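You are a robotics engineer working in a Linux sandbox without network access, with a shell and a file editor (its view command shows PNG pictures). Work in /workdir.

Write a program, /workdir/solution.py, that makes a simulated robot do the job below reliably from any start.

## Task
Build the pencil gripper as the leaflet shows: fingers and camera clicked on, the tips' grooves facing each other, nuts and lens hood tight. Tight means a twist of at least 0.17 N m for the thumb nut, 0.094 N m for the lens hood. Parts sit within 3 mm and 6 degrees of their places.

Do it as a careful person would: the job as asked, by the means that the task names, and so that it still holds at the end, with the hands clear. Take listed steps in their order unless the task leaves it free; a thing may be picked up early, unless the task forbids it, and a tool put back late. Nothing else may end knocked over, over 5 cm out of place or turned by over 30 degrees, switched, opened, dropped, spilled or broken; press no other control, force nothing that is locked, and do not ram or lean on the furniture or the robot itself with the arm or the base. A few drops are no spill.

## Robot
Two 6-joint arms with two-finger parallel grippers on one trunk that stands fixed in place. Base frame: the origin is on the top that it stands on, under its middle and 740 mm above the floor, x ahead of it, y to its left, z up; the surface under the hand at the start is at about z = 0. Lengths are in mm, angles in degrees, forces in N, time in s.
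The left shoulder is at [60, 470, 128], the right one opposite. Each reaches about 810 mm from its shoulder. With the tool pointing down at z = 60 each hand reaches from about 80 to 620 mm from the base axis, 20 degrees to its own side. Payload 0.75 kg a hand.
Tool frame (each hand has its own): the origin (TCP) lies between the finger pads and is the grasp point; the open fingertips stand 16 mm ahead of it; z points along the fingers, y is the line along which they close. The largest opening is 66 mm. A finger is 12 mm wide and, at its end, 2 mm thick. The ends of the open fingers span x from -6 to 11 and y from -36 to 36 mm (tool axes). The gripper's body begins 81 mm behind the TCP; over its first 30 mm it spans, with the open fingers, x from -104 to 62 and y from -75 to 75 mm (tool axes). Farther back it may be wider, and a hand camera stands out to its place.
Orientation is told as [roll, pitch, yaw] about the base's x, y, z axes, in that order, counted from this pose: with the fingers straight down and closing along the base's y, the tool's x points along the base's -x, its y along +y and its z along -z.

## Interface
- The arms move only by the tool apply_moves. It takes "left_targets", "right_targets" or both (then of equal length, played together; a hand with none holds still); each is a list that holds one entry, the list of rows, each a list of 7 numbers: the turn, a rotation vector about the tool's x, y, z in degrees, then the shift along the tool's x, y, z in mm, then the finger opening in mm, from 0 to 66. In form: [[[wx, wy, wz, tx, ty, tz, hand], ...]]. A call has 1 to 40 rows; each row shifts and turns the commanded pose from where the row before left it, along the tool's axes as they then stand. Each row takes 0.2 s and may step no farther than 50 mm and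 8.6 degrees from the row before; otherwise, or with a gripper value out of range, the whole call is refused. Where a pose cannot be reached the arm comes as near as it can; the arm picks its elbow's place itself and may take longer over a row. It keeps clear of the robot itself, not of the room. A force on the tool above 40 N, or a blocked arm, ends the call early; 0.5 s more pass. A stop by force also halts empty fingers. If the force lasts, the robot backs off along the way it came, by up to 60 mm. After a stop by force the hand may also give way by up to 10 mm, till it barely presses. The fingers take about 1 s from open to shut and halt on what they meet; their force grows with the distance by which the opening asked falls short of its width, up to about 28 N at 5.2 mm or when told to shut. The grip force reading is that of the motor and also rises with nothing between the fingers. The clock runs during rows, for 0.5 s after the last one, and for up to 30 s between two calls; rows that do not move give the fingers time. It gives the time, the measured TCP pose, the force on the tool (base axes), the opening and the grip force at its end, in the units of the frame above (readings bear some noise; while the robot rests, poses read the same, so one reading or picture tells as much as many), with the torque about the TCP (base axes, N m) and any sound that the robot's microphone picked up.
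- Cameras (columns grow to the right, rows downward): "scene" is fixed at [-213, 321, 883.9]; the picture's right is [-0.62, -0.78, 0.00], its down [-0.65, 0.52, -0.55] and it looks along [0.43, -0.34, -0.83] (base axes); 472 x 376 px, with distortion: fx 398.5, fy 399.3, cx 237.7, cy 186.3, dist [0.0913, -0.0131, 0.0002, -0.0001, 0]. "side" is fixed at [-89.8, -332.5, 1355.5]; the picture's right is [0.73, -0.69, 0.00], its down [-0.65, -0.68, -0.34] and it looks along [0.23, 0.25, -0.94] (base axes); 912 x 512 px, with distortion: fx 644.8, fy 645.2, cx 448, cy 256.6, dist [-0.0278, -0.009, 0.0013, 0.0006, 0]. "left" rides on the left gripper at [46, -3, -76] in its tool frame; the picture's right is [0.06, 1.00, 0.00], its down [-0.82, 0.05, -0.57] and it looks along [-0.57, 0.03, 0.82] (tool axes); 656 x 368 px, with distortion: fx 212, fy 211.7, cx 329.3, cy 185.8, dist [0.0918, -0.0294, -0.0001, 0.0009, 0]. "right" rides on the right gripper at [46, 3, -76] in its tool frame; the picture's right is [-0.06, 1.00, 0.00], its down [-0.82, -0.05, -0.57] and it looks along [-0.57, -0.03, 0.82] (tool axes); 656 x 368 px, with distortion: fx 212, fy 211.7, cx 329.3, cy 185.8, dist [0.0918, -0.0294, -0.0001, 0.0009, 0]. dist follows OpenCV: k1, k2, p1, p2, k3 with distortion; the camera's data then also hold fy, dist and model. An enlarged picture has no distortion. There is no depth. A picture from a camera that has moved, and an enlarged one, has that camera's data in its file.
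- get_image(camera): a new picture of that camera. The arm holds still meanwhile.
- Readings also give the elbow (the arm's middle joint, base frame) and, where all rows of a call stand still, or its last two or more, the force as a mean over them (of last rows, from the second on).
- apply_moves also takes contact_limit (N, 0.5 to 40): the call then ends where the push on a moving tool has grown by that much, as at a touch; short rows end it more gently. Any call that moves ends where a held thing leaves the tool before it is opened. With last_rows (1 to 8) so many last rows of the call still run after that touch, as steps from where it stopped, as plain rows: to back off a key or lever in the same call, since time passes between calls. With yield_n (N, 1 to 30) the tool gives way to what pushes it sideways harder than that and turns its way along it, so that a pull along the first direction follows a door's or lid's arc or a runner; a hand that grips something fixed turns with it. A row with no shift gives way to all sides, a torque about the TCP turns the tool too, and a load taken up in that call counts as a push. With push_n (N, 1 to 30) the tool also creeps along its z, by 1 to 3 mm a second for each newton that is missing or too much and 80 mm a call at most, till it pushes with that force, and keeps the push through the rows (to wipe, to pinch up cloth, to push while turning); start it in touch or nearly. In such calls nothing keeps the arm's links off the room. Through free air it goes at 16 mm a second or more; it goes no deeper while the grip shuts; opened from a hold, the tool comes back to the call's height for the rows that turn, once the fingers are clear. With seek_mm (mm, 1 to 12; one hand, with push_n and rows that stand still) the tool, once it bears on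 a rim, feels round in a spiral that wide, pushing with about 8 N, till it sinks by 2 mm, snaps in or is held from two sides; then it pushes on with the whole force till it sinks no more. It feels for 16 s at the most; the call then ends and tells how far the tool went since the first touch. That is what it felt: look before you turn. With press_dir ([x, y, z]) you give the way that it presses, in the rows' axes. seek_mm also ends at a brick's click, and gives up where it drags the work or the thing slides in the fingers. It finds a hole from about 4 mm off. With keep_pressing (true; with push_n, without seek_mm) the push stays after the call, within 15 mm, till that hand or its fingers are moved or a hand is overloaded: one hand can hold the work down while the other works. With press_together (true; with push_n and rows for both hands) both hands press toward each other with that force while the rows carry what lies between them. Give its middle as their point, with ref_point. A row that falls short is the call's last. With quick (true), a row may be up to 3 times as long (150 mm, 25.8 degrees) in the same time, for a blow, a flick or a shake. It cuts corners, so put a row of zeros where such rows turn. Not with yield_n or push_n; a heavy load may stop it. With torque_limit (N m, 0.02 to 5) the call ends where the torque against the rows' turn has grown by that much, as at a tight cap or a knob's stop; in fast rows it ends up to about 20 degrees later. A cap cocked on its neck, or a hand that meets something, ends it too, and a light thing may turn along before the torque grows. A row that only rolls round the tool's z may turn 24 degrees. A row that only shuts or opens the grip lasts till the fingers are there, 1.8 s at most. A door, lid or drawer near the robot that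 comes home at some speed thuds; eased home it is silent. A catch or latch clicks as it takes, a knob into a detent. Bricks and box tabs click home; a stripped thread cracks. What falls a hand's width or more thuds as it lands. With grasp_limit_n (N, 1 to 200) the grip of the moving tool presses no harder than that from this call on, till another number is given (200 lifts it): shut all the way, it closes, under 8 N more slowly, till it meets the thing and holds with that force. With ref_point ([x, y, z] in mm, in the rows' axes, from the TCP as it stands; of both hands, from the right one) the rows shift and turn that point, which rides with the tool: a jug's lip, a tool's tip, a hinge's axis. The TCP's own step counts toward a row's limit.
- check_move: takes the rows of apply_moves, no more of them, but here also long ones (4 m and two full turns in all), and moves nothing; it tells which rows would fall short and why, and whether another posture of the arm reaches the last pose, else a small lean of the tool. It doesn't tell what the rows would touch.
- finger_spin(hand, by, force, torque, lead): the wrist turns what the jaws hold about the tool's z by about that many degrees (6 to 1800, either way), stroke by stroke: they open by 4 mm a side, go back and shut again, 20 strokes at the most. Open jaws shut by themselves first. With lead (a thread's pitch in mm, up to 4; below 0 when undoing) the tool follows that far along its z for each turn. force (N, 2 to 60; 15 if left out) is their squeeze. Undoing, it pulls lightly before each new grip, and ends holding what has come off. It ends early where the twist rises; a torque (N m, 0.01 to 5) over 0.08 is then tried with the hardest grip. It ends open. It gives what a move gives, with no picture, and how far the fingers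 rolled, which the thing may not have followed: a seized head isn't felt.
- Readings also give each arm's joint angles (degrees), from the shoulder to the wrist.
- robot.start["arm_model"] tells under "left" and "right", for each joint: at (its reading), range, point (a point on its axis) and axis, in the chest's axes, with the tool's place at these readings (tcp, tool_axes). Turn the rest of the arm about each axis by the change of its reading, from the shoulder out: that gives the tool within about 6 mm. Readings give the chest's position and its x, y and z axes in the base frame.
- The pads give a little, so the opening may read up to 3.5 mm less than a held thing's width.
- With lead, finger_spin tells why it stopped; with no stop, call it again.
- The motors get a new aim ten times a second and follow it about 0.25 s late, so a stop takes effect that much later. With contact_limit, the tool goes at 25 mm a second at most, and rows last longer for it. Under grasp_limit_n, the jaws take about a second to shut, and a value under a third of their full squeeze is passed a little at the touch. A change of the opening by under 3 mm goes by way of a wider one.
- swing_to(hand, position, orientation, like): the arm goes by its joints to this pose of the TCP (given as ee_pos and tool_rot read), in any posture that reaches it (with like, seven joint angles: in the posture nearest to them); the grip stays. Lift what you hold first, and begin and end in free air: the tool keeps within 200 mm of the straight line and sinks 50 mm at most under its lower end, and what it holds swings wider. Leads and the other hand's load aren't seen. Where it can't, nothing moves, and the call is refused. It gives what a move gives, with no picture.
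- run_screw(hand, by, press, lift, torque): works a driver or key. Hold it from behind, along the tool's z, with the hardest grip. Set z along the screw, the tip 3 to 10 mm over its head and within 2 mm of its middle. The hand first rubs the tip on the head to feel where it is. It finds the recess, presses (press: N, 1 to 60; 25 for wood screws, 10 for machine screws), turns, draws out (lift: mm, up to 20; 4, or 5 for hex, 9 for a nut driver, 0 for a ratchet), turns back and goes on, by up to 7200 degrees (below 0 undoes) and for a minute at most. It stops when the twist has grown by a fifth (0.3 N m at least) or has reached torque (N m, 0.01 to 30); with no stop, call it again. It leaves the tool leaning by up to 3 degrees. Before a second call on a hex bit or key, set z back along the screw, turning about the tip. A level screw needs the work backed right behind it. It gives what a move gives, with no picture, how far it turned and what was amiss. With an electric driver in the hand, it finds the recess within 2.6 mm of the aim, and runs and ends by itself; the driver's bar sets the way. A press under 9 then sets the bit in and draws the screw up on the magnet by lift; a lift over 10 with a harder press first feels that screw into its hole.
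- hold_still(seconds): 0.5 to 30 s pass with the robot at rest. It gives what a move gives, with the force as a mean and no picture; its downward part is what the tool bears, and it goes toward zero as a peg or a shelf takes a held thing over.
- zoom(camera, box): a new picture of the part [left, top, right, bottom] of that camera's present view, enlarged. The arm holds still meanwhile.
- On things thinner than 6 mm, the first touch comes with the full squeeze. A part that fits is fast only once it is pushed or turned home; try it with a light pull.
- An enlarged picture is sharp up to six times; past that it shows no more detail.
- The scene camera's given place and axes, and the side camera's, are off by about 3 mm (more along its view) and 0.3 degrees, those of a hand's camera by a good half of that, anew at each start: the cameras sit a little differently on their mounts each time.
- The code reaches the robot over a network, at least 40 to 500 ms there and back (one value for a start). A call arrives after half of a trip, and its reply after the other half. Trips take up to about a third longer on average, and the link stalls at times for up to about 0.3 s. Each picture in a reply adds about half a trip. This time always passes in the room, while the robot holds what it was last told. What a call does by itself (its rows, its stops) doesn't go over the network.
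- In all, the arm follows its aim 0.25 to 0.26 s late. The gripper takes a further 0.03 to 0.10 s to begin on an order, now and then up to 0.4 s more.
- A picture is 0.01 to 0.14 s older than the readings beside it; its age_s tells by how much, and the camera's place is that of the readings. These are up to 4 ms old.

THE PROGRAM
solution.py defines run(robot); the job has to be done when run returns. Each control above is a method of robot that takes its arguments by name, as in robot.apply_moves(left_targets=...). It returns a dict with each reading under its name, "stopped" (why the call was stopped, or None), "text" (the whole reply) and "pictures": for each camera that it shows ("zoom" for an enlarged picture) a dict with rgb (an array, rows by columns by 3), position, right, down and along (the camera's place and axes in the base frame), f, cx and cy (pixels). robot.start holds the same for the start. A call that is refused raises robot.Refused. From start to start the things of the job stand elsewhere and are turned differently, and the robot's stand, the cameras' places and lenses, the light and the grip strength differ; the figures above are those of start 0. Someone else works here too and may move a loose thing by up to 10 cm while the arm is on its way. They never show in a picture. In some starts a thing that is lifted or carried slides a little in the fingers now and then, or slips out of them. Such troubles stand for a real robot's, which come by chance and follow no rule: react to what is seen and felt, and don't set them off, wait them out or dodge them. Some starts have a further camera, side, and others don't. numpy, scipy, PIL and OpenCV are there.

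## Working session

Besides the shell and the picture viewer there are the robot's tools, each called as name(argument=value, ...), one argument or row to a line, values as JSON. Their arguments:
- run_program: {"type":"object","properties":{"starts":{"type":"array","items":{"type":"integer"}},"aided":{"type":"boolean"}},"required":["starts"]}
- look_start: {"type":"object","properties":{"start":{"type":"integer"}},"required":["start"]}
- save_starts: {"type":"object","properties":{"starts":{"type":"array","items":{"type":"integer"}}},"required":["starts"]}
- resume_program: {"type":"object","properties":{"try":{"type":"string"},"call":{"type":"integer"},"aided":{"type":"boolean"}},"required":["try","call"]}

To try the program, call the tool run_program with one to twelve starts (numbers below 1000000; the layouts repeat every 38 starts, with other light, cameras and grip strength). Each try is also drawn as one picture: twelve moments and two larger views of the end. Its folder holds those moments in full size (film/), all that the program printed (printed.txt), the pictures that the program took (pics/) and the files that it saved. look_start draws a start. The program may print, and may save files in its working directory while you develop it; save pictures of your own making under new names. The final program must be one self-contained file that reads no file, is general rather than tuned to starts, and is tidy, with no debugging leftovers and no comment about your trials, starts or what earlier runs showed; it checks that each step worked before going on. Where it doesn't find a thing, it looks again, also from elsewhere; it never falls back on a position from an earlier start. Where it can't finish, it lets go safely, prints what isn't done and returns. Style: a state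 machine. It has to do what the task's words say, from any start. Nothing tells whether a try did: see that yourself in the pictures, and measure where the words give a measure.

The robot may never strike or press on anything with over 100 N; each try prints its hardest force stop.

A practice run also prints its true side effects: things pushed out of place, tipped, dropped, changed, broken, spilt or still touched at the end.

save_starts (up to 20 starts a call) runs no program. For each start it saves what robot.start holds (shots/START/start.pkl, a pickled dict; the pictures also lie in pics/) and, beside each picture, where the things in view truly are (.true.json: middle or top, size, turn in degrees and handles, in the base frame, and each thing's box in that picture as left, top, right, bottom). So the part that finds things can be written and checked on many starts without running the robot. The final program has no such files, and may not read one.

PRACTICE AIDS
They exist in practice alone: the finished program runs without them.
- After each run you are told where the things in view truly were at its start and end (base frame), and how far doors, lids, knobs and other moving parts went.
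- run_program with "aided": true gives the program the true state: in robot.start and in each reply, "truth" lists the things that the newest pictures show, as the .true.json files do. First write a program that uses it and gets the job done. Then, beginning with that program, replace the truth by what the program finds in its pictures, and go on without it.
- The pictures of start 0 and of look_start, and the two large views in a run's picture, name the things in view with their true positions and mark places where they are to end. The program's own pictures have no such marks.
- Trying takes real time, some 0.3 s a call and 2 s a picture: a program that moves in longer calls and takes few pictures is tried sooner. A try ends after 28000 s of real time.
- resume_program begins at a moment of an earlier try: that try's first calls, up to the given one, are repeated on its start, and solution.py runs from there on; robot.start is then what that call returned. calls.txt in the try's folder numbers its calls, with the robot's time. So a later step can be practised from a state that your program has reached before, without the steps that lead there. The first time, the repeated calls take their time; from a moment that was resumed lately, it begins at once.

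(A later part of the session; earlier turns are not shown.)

```bash
cd /workdir/dev; sed -n 1420,1806p ../solution.py
```

```text
    busy = cv2.resize(edges.astype(np.float32), tuple(picture.size // COARSE), interpolation=cv2.INTER_AREA) > 0.3
    busy |= likeness(eye.colours(picture, picture.coarse()), 'table') < 0.2
    busy = (busy & (cv2.dilate(covered(picture, known), round_kernel(11)) == 0)).astype(np.uint8)
    return cv2.morphologyEx(cv2.morphologyEx(busy, cv2.MORPH_CLOSE, round_kernel(17)), cv2.MORPH_OPEN, round_kernel(13))


def too_broad(busy):
    """The clutter that is too broad to be a small part, as a printed card is."""
    core = (cv2.blur(busy.astype(np.float32), (61, 31)) > 0.8).astype(np.uint8)
    return cv2.dilate(core, np.ones((35, 65))) * cv2.morphologyEx(busy, cv2.MORPH_CLOSE, round_kernel(31))


class Ground:
    """Where the table has been seen bare, and where something stands that is none of the known things."""
    CORNER, SIZE, STEP = np.array([-200, -900]), np.array([1100, 1800]), 4

    def __init__(self):
        self.seen, self.bare = np.zeros((2, *self.SIZE // self.STEP), bool)
        self.wall = np.zeros(self.seen.shape, np.float32)

    def mark(self, eye, picture, camera):
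        busy = clutter(eye, picture, sum(thing.shape().placed(inv(camera) @ thing.pose()) for thing in eye.cell.things))
        cells = (np.indices(self.seen.shape).transpose(1, 2, 0) + 0.5) * self.STEP + self.CORNER
        pixels = picture.project(carry(inv(camera), np.pad(cells, ((0, 0), (0, 0), (0, 1)))))
        seen = picture.inside(pixels, 12)
        self.seen |= seen
        self.bare |= seen & (picture.sample(pixels / COARSE, cv2.dilate(busy, round_kernel(3)))[..., 0] == 0)
        self.find_wall()

    def find_wall(self):
        """Behind the last bare place, a card may lean."""
        rows = np.arange(len(self.bare), dtype=np.float32)[:, None]
        last = np.where(self.seen.any(0), (self.bare * rows).max(0, keepdims=True), len(rows)).astype(np.float32)
        last = cv2.morphologyEx(last, cv2.MORPH_OPEN, np.ones((1, 21)))
        self.wall = np.clip((rows - np.maximum(last, (440 - self.CORNER[0]) / self.STEP)) * self.STEP * 1.85, 0, 268)

    def heights(self, unknown):
        """Things of no known kind are taken to be this high."""
        height = np.maximum(self.wall, unknown * (self.seen & ~self.bare & (self.wall == 0)))
        return np.maximum(height, cv2.dilate(self.wall * (self.wall > 65), np.ones((5, 5))))

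    def walled(self, point):
        return self.wall[tuple(np.clip((point[:2] - self.CORNER) // self.STEP, 0, np.array(self.wall.shape) - 1).astype(int))] > 25


def covered(picture, shape):
    """The coarse pixels that the shape, given in the camera's axes, covers."""
    width, height = picture.size // COARSE
    pixels = (np.dstack(np.meshgrid(np.arange(width), np.arange(height))).reshape(-1, 2) + 0.5) * COARSE - 0.5
    return (shape.cast(picture.rays(pixels))[1] >= 0).reshape(height, width).astype(np.float32)


class Cell:
    """The robot and all that it knows of its table."""

    def __init__(self, robot):
        self.link, self.estimate, self.ground, self.things = Link(robot), Estimate(), Ground(), []
        self.arms = self.link.arms = [Arm(self.link, self.estimate, side) for side in ('left', 'right')]
        for arm in self.arms:
            arm.eye = Eye(self, arm)
            self.add(PEDESTAL, at(*arm.shoulder[:2, 3]), 0)
        self.add(POLE, at(), 0)

    def add(self, kind, T, doubt):
        self.things.append(Thing(self.estimate, kind, None, T, doubt))
        return self.things[-1]

    def lying(self):
        """The base and the loose parts."""
        return [thing for thing in self.things if thing.parent is None and (thing.kind.grips or thing.kind is BASE)]

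    def take_up(self, part, arm, turn, hold):
        """The fingers have shut on the part: they centre it and square it, and leave the rest of its pose as it was.
        From here on its axes are those of the turn of its symmetry that the hold goes by."""
        if part.resting:
            self.add(part.kind.rest, part.pose(), on_table(part.pose(), 1.5, 2))
        off = twist_between(PADS, inv(arm.pose()) @ part.pose() @ turn @ hold @ PADS) * (1, 0, 1, 0, 1, 0)
        part.resting, part.held = False, True
        part.put(arm.tool, twisted(PADS, off) @ inv(hold @ PADS), spread(0.1, 0.3))
        part.loosen(in_hand(part, 0.4, 1.0))


# ---------------------------------------------------------------- planning

def lattice(low, high, step):
    axes = [np.linspace(a, b, int(np.ceil((b - a) / step)) + 1) for a, b in zip(low, high)]
    return np.stack(np.meshgrid(*axes, indexing='ij'), -1).reshape(-1, len(axes))


def finger_points():
    levels = np.array([(-70, -22, 27, 4, 32), (-52, -26, 31, 4, 34), (-44, -23, 28.5, 4, 34), (-38, -20, 24, 4, 32),
                       (-30, -17.5, 17.5, 4, 23), (16, -1.5, 8.7, 0, 1.7)])
    points = []
    for z in np.r_[-70:-10:6, -10:17:2]:
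        back, front, inner, outer = (np.interp(z, levels[:, 0], column) for column in levels.T[1:])
        points.append(lattice((back, inner, z), (front, outer, z), 5))
    return np.concatenate(points)


FINGER_POINTS = finger_points()
BODY_POINTS = np.concatenate([lattice(low, high, 7) for low, high in (
    ((-25, -77, -72), (25, 77, -72)), ((-110, -22, -94), (-25, 22, -94)), ((25, -22, -72), (62, 22, -72)),
    ((-115, -50, -135), (70, 50, -135)))])
HAND_ENDS = np.array([(x, side * y, z, 1) for side in (-1, 1) for x, y, z in (
    (3, 35, 16), (-26, 67, -52), (31, 67, -52), (-25, 77, -72), (25, 77, -72), (62, 22, -72))]).T


@functools.lru_cache
def hand_points(opening):
    one = FINGER_POINTS + (0, opening / 2, 0)
    return np.concatenate([one, one * (1, -1, 1), BODY_POINTS])


class Terrain:
    """The height of what stands on each square millimetre of the table, grown sideways by several margins."""
    CORNER, SIZE, MARGINS = Ground.CORNER, Ground.SIZE, (1, 4, 12)

    def __init__(self, things, unknown):
        height = np.kron(unknown, np.ones((Ground.STEP,) * 2)).astype(np.float32)
        for thing in things:
            low, relief = self.relief(thing)
            first, last = np.clip([low - self.CORNER, low - self.CORNER + relief.shape], 0, self.SIZE)
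            skip = first - (low - self.CORNER)
            patch = height[first[0]:last[0], first[1]:last[1]]
            np.maximum(patch, relief[skip[0]:skip[0] + patch.shape[0], skip[1]:skip[1] + patch.shape[1]], out=patch)
        self.maps = {m: cv2.dilate(height, round_kernel(2 * m + 1)) for m in self.MARGINS}

    @staticmethod
    def relief(thing):
        T = thing.pose()
        if thing.relief is None or abs((T - thing.relief[0])[:3] * (60, 60, 60, 1)).max() > 0.5:
            shape, far = thing.shape().placed(T), 1e5
            low, high = np.floor(shape.corners().min(0)[:2]), np.ceil(shape.corners().max(0)[:2])
            above = pose((*low, far)) @ np.diag([1.0, -1, -1, 1])
            depth = shape.placed(inv(above)).cast(lattice((0, 0), high - low, 1) * (1, -1) / far)[0]
            thing.relief = T, low.astype(int), np.maximum(far - depth, 0).reshape((high - low).astype(int) + 1)
        return thing.relief[1:]

    def gaps(self, points, margin):
        """How high the points are above what lies within the margin of them."""
        x, y = ((points[:, k] + (0.5 - self.CORNER[k])).astype(int) for k in (0, 1))
        return points[:, 2] - self.maps[margin].take(x * self.SIZE[1] + y, mode='clip')

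    def clearance(self, points, margin):
        return self.gaps(points, margin).min()

    def bears(self, kind, T, slack):
        """Whether a thing at T neither floats over what is there nor sinks into it."""
        corners = carry(T, kind.shape.corners())
        return self.clearance(corners, 12) < slack and np.percentile(self.gaps(corners, 1), 60) > -slack and corners[:, 2].min() > -slack


def comfortable(q, spare=0):
    """Within the joints' range, not at full stretch, nor with the upper arm leaning far back, where the room is unknown."""
    return ((q > JOINT_RANGE[0] + spare) & (q < JOINT_RANGE[1] - spare)).all(-1) & (q[..., 2] > 20) & (q[..., 1] > -14)


def strain(arm, T):
    """How ill a pose, or each of many, suits an arm; infinite where it lies beyond it.
    The hand wanders when the elbow is nearly straight, and the robot keeps it well off the arm's own pedestal."""
    q, wrist = arm.solve(T), T[..., :3, 3] - HAND * T[..., :3, 2] - arm.shoulder[:3, 3]
    x, y, z = np.moveaxis((T @ HAND_ENDS)[..., :3, :], -2, 0)
    room = (np.hypot(x - arm.shoulder[0, 3], y - arm.shoulder[1, 3]) + 0.2 * np.maximum(0, z - 60)).min(-1)
    cost = ((np.maximum(0, 62 - q[..., 2]) / 17) ** 2 + np.maximum(0, 200 - norm(wrist[..., :2])) / 20
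            + (np.maximum(0, 122 - room) / 6) ** 2 + 0.1 * (q[..., 5] / 170) ** 2)
    return np.where(comfortable(q, 3.5), cost, np.inf)


def joints_near(arm, T):
    """Joints that bring the tool's point to T's, with the hand leaning to or from the shoulder as far as that takes."""
    out = (T[:3, 3] - arm.shoulder[:3, 3]) * (1, 1, 0)
    across = unit(np.cross(out, (0, 0, 1))) * (1 if norm(out) > 380 else -1)
    for lean in range(0, 60, 2):
        q = arm.solve(pose(T[:3, 3], rot(across * lean * DEG) @ T[:3, :3]))
        if comfortable(q):
            return q
    return None


def raised(T, height):
    return pose((0, 0, height)) @ T


def upright_leg(arm, T, rise, up=np.array([0, 0, 1])):
    """Joint angles along the way straight up from T, without T itself."""
    leg = [joints_near(arm, pose(dz * up) @ T) for dz in np.linspace(0, rise, int(abs(rise) / 8) + 2)[1:]]
    if any(q is None for q in leg):
        raise Trouble('a pose is out of reach')
    return leg


def route(arm, goal, terrain, points, gap, slope):
    """Legs of joint angles that lead up, across and down to the joints of the goal. On the way across, the points
    keep the gap to what lies under them and no more, as far as that slope allows, or else a steep one;
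    high things are gone round."""
    start = arm.joints
    first, last = arm.pose_at(start), arm.pose_at(goal)
    way = last[:3, 3] - first[:3, 3]
    shares = np.linspace(0, 1, int(max(norm(way) / 15, abs(goal - start).max() / 6)) + 2)
    across = [arm.pose_at(start + t * (goal - start)) for t in shares]
    aside, inward = unit(np.cross(way, (0, 0, 1))), unit((arm.shoulder - last)[:3, 3] * (1, 1, 0))
    bulges = [np.zeros(3)] + [size * side for size in (50, 100) for side in (aside, -aside, inward)]
    for margin in Terrain.MARGINS[::-1]:
        options = []
        for bulge in bulges:
            poses = [pose(bulge * min(1, 3 * t, 3 - 3 * t)) @ T for t, T in zip(shares, across)]
            needs = np.array([T[2, 3] + gap - terrain.clearance(carry(T, points), margin) for T in poses])
            needs[[0, -1]] = np.maximum(needs[[0, -1]], (first[2, 3], last[2, 3]))
            along = np.r_[0, np.cumsum(norm(np.diff([T[:2, 3] for T in poses], axis=0)) + 1)]
            for steep, rise in itertools.product((0, 2), (0, 15, 40, 80)):
                heights = rise + (needs - (slope + steep) * np.maximum(abs(along[:, None] - along) - 20, 0)).max(1)
                options.append(((steep, heights[1:] @ np.diff(along) + 200 * heights.max()),
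                                [raised(T, height - T[2, 3]) for T, height in zip(poses, heights)]))
        for _, poses in sorted(options, key=lambda option: option[0]):
            level = list(itertools.takewhile(lambda q: q is not None, (joints_near(arm, T) for T in poses)))
            if len(level) == len(poses) and all(terrain.clearance(carry(arm.pose_at(q), points), margin) > gap - 4 for q in level):
                up, down = (upright_leg(arm, T, arm.pose_at(q)[2, 3] - T[2, 3]) for T, q in ((first, level[0]), (last, level[-1])))
                return [leg for leg in ([start, *up], level, [*down[::-1], goal]) if np.ptp(leg, axis=0).max() > 0.05]
    raise Trouble('no clear way was found')


def viewpoint(arm, spot, distance, terrain, yaw=0, lowest=0.0, oblique=0.0):
    """The tool's pose for a view of the spot that is as nearly so oblique as the arm can make it, if any."""
    options, points = [], hand_points(WIDEST)
    for lean, tilt in lattice((-42, -30), (42, 30), 6):
        T = at(yaw=yaw) @ pose(turn=rot((tilt * DEG, 0, 0))) @ DOWN @ pitched(lean)
        slant = np.arccos(-T[2, :3] @ SIGHT) / DEG
        options.append((((slant - oblique) / 15) ** 2 + (tilt / 15) ** 2 + (lean / 100) ** 2, pose(spot - carry(T, LENS + distance * SIGHT)) @ T))
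    least, best = np.inf, None
    for cost, T in sorted(options, key=lambda option: option[0]):
        if cost < least and T[2, 3] >= lowest:
            cost += strain(arm, T)
            if cost < least and terrain.clearance(carry(T, points), 12) > 25:
                least, best = cost, T
    return best


class Hold:
    """A way to hold a part: the tool's pose in the part's axes, the part's width there, and how ill it serves."""

    def __init__(self, tool, width, cost, rough=False):
        self.tool, self.width, self.cost, self.rough = tool, width, cost, rough
        self.straight = not rough and lean_of(tool) < 20 and tool[2, 2] < 0


def holds(kind):
    axes = {'x': at(yaw=90), 'y': SAME, 'z': pose(turn=rot((90 * DEG, 0, 0)))}
    fine, coarse = (*range(-170, -30, 10), -45, *range(-32, 33, 8), 45, *range(40, 181, 10)), range(-180, 180, 15)
    for rank, (*point, axis, width) in enumerate([*kind.grips, *kind.rough]):
        rough = rank >= len(kind.grips)
        for flip, pitch in itertools.product((0, 180) if kind.period == 360 or axis == 'z' else (0,), coarse if rough else fine):
            ends = pose((-3, 0, -11 - 3.5 * abs(np.sin(pitch * DEG))))
            yield Hold(pose(point) @ axes[axis] @ at(yaw=flip) @ DOWN @ pitched(pitch) @ ends, width, 3 if rough else 0.5 * rank, rough)


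def upright_round(kind, seat, yaw=0.0):
    """The tool on the axis of a threaded part in its seat."""
    return at(*seat[:3, 3], yaw) @ at(z=kind.grips[0][2] + 12) @ DOWN


class Stance:
    """A hand at a part: how ill it serves, the turn of the part's symmetry that it uses, and the fingers' opening."""

    def __init__(self, cost, turn=SAME, opening=None):
        self.cost, self.turn, self.opening = cost, turn, opening


class Errand:
    """An arm takes a part and brings it to its seat, or to a spot on the table where it can be taken better.
    With no stance to put it down in, it is just laid aside."""

    def __init__(self, cost, arm, part, hold, take, spot, put):
        self.cost, self.arm, self.part, self.hold, self.take, self.spot, self.put = cost, arm, part, hold, take, spot, put

    def grasp_pose(self):
        return self.part.pose() @ self.take.turn @ self.hold.tool


# The gaps beside the part, the margins round the fingers, and how ill those serve.
PICKING = ((7, 12, 0), (5, 4, 0.4), (4, 1, 1.5), (2.5, 1, 3))
PLACING = ((4, 4, 0), (3, 1, 0.7), (1.5, 1, 2))
RELAY_COST, DEAR = 3.0, 14.0
# Unknown things are taken to be as high as a tall part, and lower only where that leaves no fair way.
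UNKNOWN_HEIGHTS = (60, 35, 15)


class Planner:
    """Finds the least ill ways to move a part, which may be in a hand already. Shunned tool poses cost more."""

    def __init__(self, cell, shunned, unknown, part, hold=None):
        self.arms, self.kind, self.shunned, self.part = cell.arms, part.kind, shunned, part
        self.terrain, self.holds = terrain_of(cell, part, unknown), [*holds(part.kind), *([hold] if hold else [])]
        self.tools = np.array([each.tool for each in self.holds])
        if hold:
            self.takes = {(arm, hold): Stance(0) for arm in self.arms if arm.tool is part.parent}
        else:
            self.takes = self.stances(part.pose(), part.kind.likes, 20, PICKING, keep_near=0.5)

    def stances(self, T, turns, rise, gaps, sink=0.0, keep_near=0.0):
        """For each arm and hold, the best way to have it on the part at T, and to rise from there.
        The finger ends may meet things over the last sink mm."""
        found, tools = {}, T @ np.array(turns)[:, None] @ self.tools
        turn, hold = np.nonzero((tools[..., 2, 2] < -0.6) & (abs(tools[..., 2, 1]) < (0.7 if self.part.propped else 0.25)))
        tools = tools[turn, hold]
        for arm in self.arms:
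            costs = (lean_of(tools) / 20 + np.maximum(strain(arm, tools), strain(arm, raised(tools, rise)))
                     + keep_near * (1 - nearness(raised(tools, 45), arm.pose()))
                     + sum(5 * nearness(tools, other) for who, other in self.shunned if who is arm))
            for i, (gap, margin, extra) in itertools.product(np.argsort(costs)[:np.isfinite(costs).sum()], gaps):
                key, opening = (arm, self.holds[hold[i]]), min(self.holds[hold[i]].width + 2 * gap, WIDEST)
                if key not in found or costs[i] + extra < found[key].cost:
                    if self.terrain.clearance(carry(tools[i], hand_points(opening)), margin) > 0.3 - sink:
                        found[key] = Stance(costs[i] + extra, turns[turn[i]], opening)
        return found

    def spots(self, room):
        """For one free place after the other, the ways in which the part can be laid there."""
        kind, upright = self.kind, any(hold.straight for _, hold in self.takes) and self.part.pose()[2, 2] > 0.9
        lays = [at()] * (kind is not BOARD) + [lay for lay in kind.lays if not upright and lay[2, 2] < 0.9]
        for place in free_places(self.terrain, 0.8 * kind.radius + room):
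            spots = [at(*place, 0, yaw) @ at(*-carry(lay, kind.centre)[:2]) @ lay
                     for lay in lays for yaw in range(0, 360 if lean_of(lay) > 1 else kind.period or 1, 30)]
            spots = [T for T in spots if self.terrain.clearance(carry(T, lattice(kind.low - 6, kind.high + 6, 12)) * (1, 1, 0), 12) >= 0]
            yield [(T, self.stances(T, kind.likes, 20, PICKING)) for T in spots]

    def best(self, *options):
        """The least ill errand. Each option tells, for an arm and a hold, the cost of the way on, its first spot and the stance there."""
        errands = [Errand(hold.cost + take.cost + ways[arm, hold][0], arm, self.part, hold, take, *ways[arm, hold][1:])
                   for ways in options for (arm, hold), take in self.takes.items() if (arm, hold) in ways]
        return min(errands, key=lambda errand: errand.cost, default=None)

    def to_seat(self, step, seat, detour):
        """The way to the seat, by spots on the table if need be; such a detour is worth so much.
        The arm that brings a threaded part also has to turn it."""
        turning = {arm: strain(arm, upright_round(self.kind, seat)) if self.kind.threaded else 0 for arm in self.arms}
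        direct = {(arm, hold): (put.cost + turning[arm] + max(0, lean_of(hold.tool) - 34) / 2, None, put)
                  for (arm, hold), put in self.stances(seat, self.kind.turns, step.entry + 6, PLACING, step.sink).items()
                  if turning[arm] < np.inf and (hold.straight or not (hold.rough or self.kind.threaded))}
        if not self.takes or not direct:
            return None
        enough = (RELAY_COST + 0.7 + min(way[0] for way in direct.values())
                  + min(take.cost + hold.cost for (_, hold), take in self.takes.items()))
        at_once = {key: (cost + detour, *way) for key, (cost, *way) in direct.items()}
        relayed, known, more, none = {}, [], self.spots(0), (np.inf,)
            errand = self.best(at_once, relayed)
            if errand and errand.cost < enough + 0.4 * tried ** 2:
                break
            known += next(more, [])
            for spot, stances in 3 * known:
                rest = RELAY_COST + min((stance.cost + key[1].cost + min(direct.get(key, none)[0], relayed.get(key, none)[0])
                                         for key, stance in stances.items()), default=np.inf)
                for key, stance in stances.items():
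                    if stance.cost + rest < relayed.get(key, none)[0]:
                        relayed[key] = stance.cost + rest, spot, stance
        return self.best(at_once, relayed) or self.best(dict.fromkeys(self.takes, (100, None, None)))

    def out_of_the_way(self):
        for spots in itertools.islice(self.spots(25), 6 * bool(self.takes)):
            errand = self.best(*({key: (put.cost - 3 * spot[2, 2], spot, put) for key, put in puts.items()} for spot, puts in spots))
            if errand:
                return errand
        return None


def free_places(terrain, radius):
    """Places on the table with so much room round them, the handiest first."""
    taken, patch = [], np.concatenate([ring(disc(2 * share * radius), 0) for share in (0.2, 0.6, 1)])
    for place in sorted(lattice((90, -350), (440, 350), 25), key=lambda place: norm((place - (170, 0)) * (0.6, 1))):
        if terrain.clearance(patch + (*place, 0), 12) >= 0 and all(norm(place - other) > 30 for other in taken):
            taken.append(place)
            yield place


def nearness(A, B):
    """One for the same pose, fading as the two differ."""
    angle = np.arccos(np.clip(((A[..., :3, :3] * B[:3, :3]).sum((-2, -1)) - 1) / 2, -1, 1))
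    return np.exp(-(norm(A[..., :3, 3] - B[:3, 3]) / 30) ** 2 - (angle / (20 * DEG)) ** 2)


def terrain_of(cell, without=None, unknown=UNKNOWN_HEIGHTS[0]):
    return Terrain([thing for thing in cell.things if thing is not without and not thing.held], cell.ground.heights(unknown))


# ---------------------------------------------------------------- the job

PATIENCE, DOUBTS = 12, 3
```

```bash
cd /workdir/dev; grep -n "\.force" x_*.py | head; cat ed.py; awk 'length>132 {print FILENAME": "FNR": "length}' p_*.py; grep -n "most" p_sight.py x_debug.py; grep -n "recognise" p_*.py x_debug.py
```

```text
x_debug.py:15:        say('    ',name[:5],s[0],len(k.get(s+'_targets',[[]])[0]),a.pose()[:3,3].round(1),'lag',wrap(qc-a.joints).round(2),'F',a.force.round(1),'' if not any(t.parent is a.tool for t in _C[0].things) else 'h %.1f'%[t for t in _C[0].things if t.parent is a.tool][0].pose()[2,3],'Mz',r[s+'_wrist_torque'][2],'w',a.width,'g',r[s+'_grasp_force'],{x:v for x,v in k.items() if not x.endswith('targets') and name!='swing_to'} or '',*more)
def sub(f,a,b,n=1):
    s=open(f).read();assert s.count(a)>=1,(f,a);assert n==0 or s.count(a)==n,(f,a,s.count(a));open(f,'w').write(s.replace(a,b))
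def cut(f,a,b,new):
    s=open(f).read();i=s.index(a);j=s.index(b,i) if b else len(s);open(f,'w').write(s[:i]+new+s[j:])
p_arm.py: 260: 146
p_find.py: 121: 139
p_find.py: 137: 140
p_find.py: 142: 133
p_find.py: 170: 134
p_geom.py: 402: 133
p_job.py: 111: 144
p_job.py: 257: 140
p_job.py: 336: 133
p_job.py: 388: 139
p_job.py: 493: 151
p_parts.py: 116: 133
p_parts.py: 126: 141
p_plan.py: 70: 137
p_plan.py: 148: 146
p_plan.py: 173: 136
p_plan.py: 243: 137
p_plan.py: 247: 138
p_plan.py: 280: 133
p_sight.py: 160: 145
p_sight.py: 239: 153
p_sight.py: 261: 137
p_sight.py:125:    def aim(self, points, margin, most=5.0):
p_sight.py:130:        half = size / 2 * np.clip(((high - low) / size).max(), 1 / most, 1)
p_sight.py:165:        """The least doubt of one sight, as the shapes are only known so well; most of it lies along the view."""
p_find.py:67:        if share > 0.6 and eye.recognise(picture, thing) < 0.25 and share > 0.9:
p_find.py:177:            eye.recognise(picture, thing)
p_sight.py:248:    def recognise(self, picture, thing, fit=None):
x_debug.py:40:            say('  fit',self.name,thing.kind.name,'q %.2f n %d f %.0f'%(f.quality,f.length,picture.f),'moved',tw(twist_between(T0,f.T)),'score %.2f'%r if name=='recognise' else '')
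x_debug.py:44:logged('see');logged('recognise')
```

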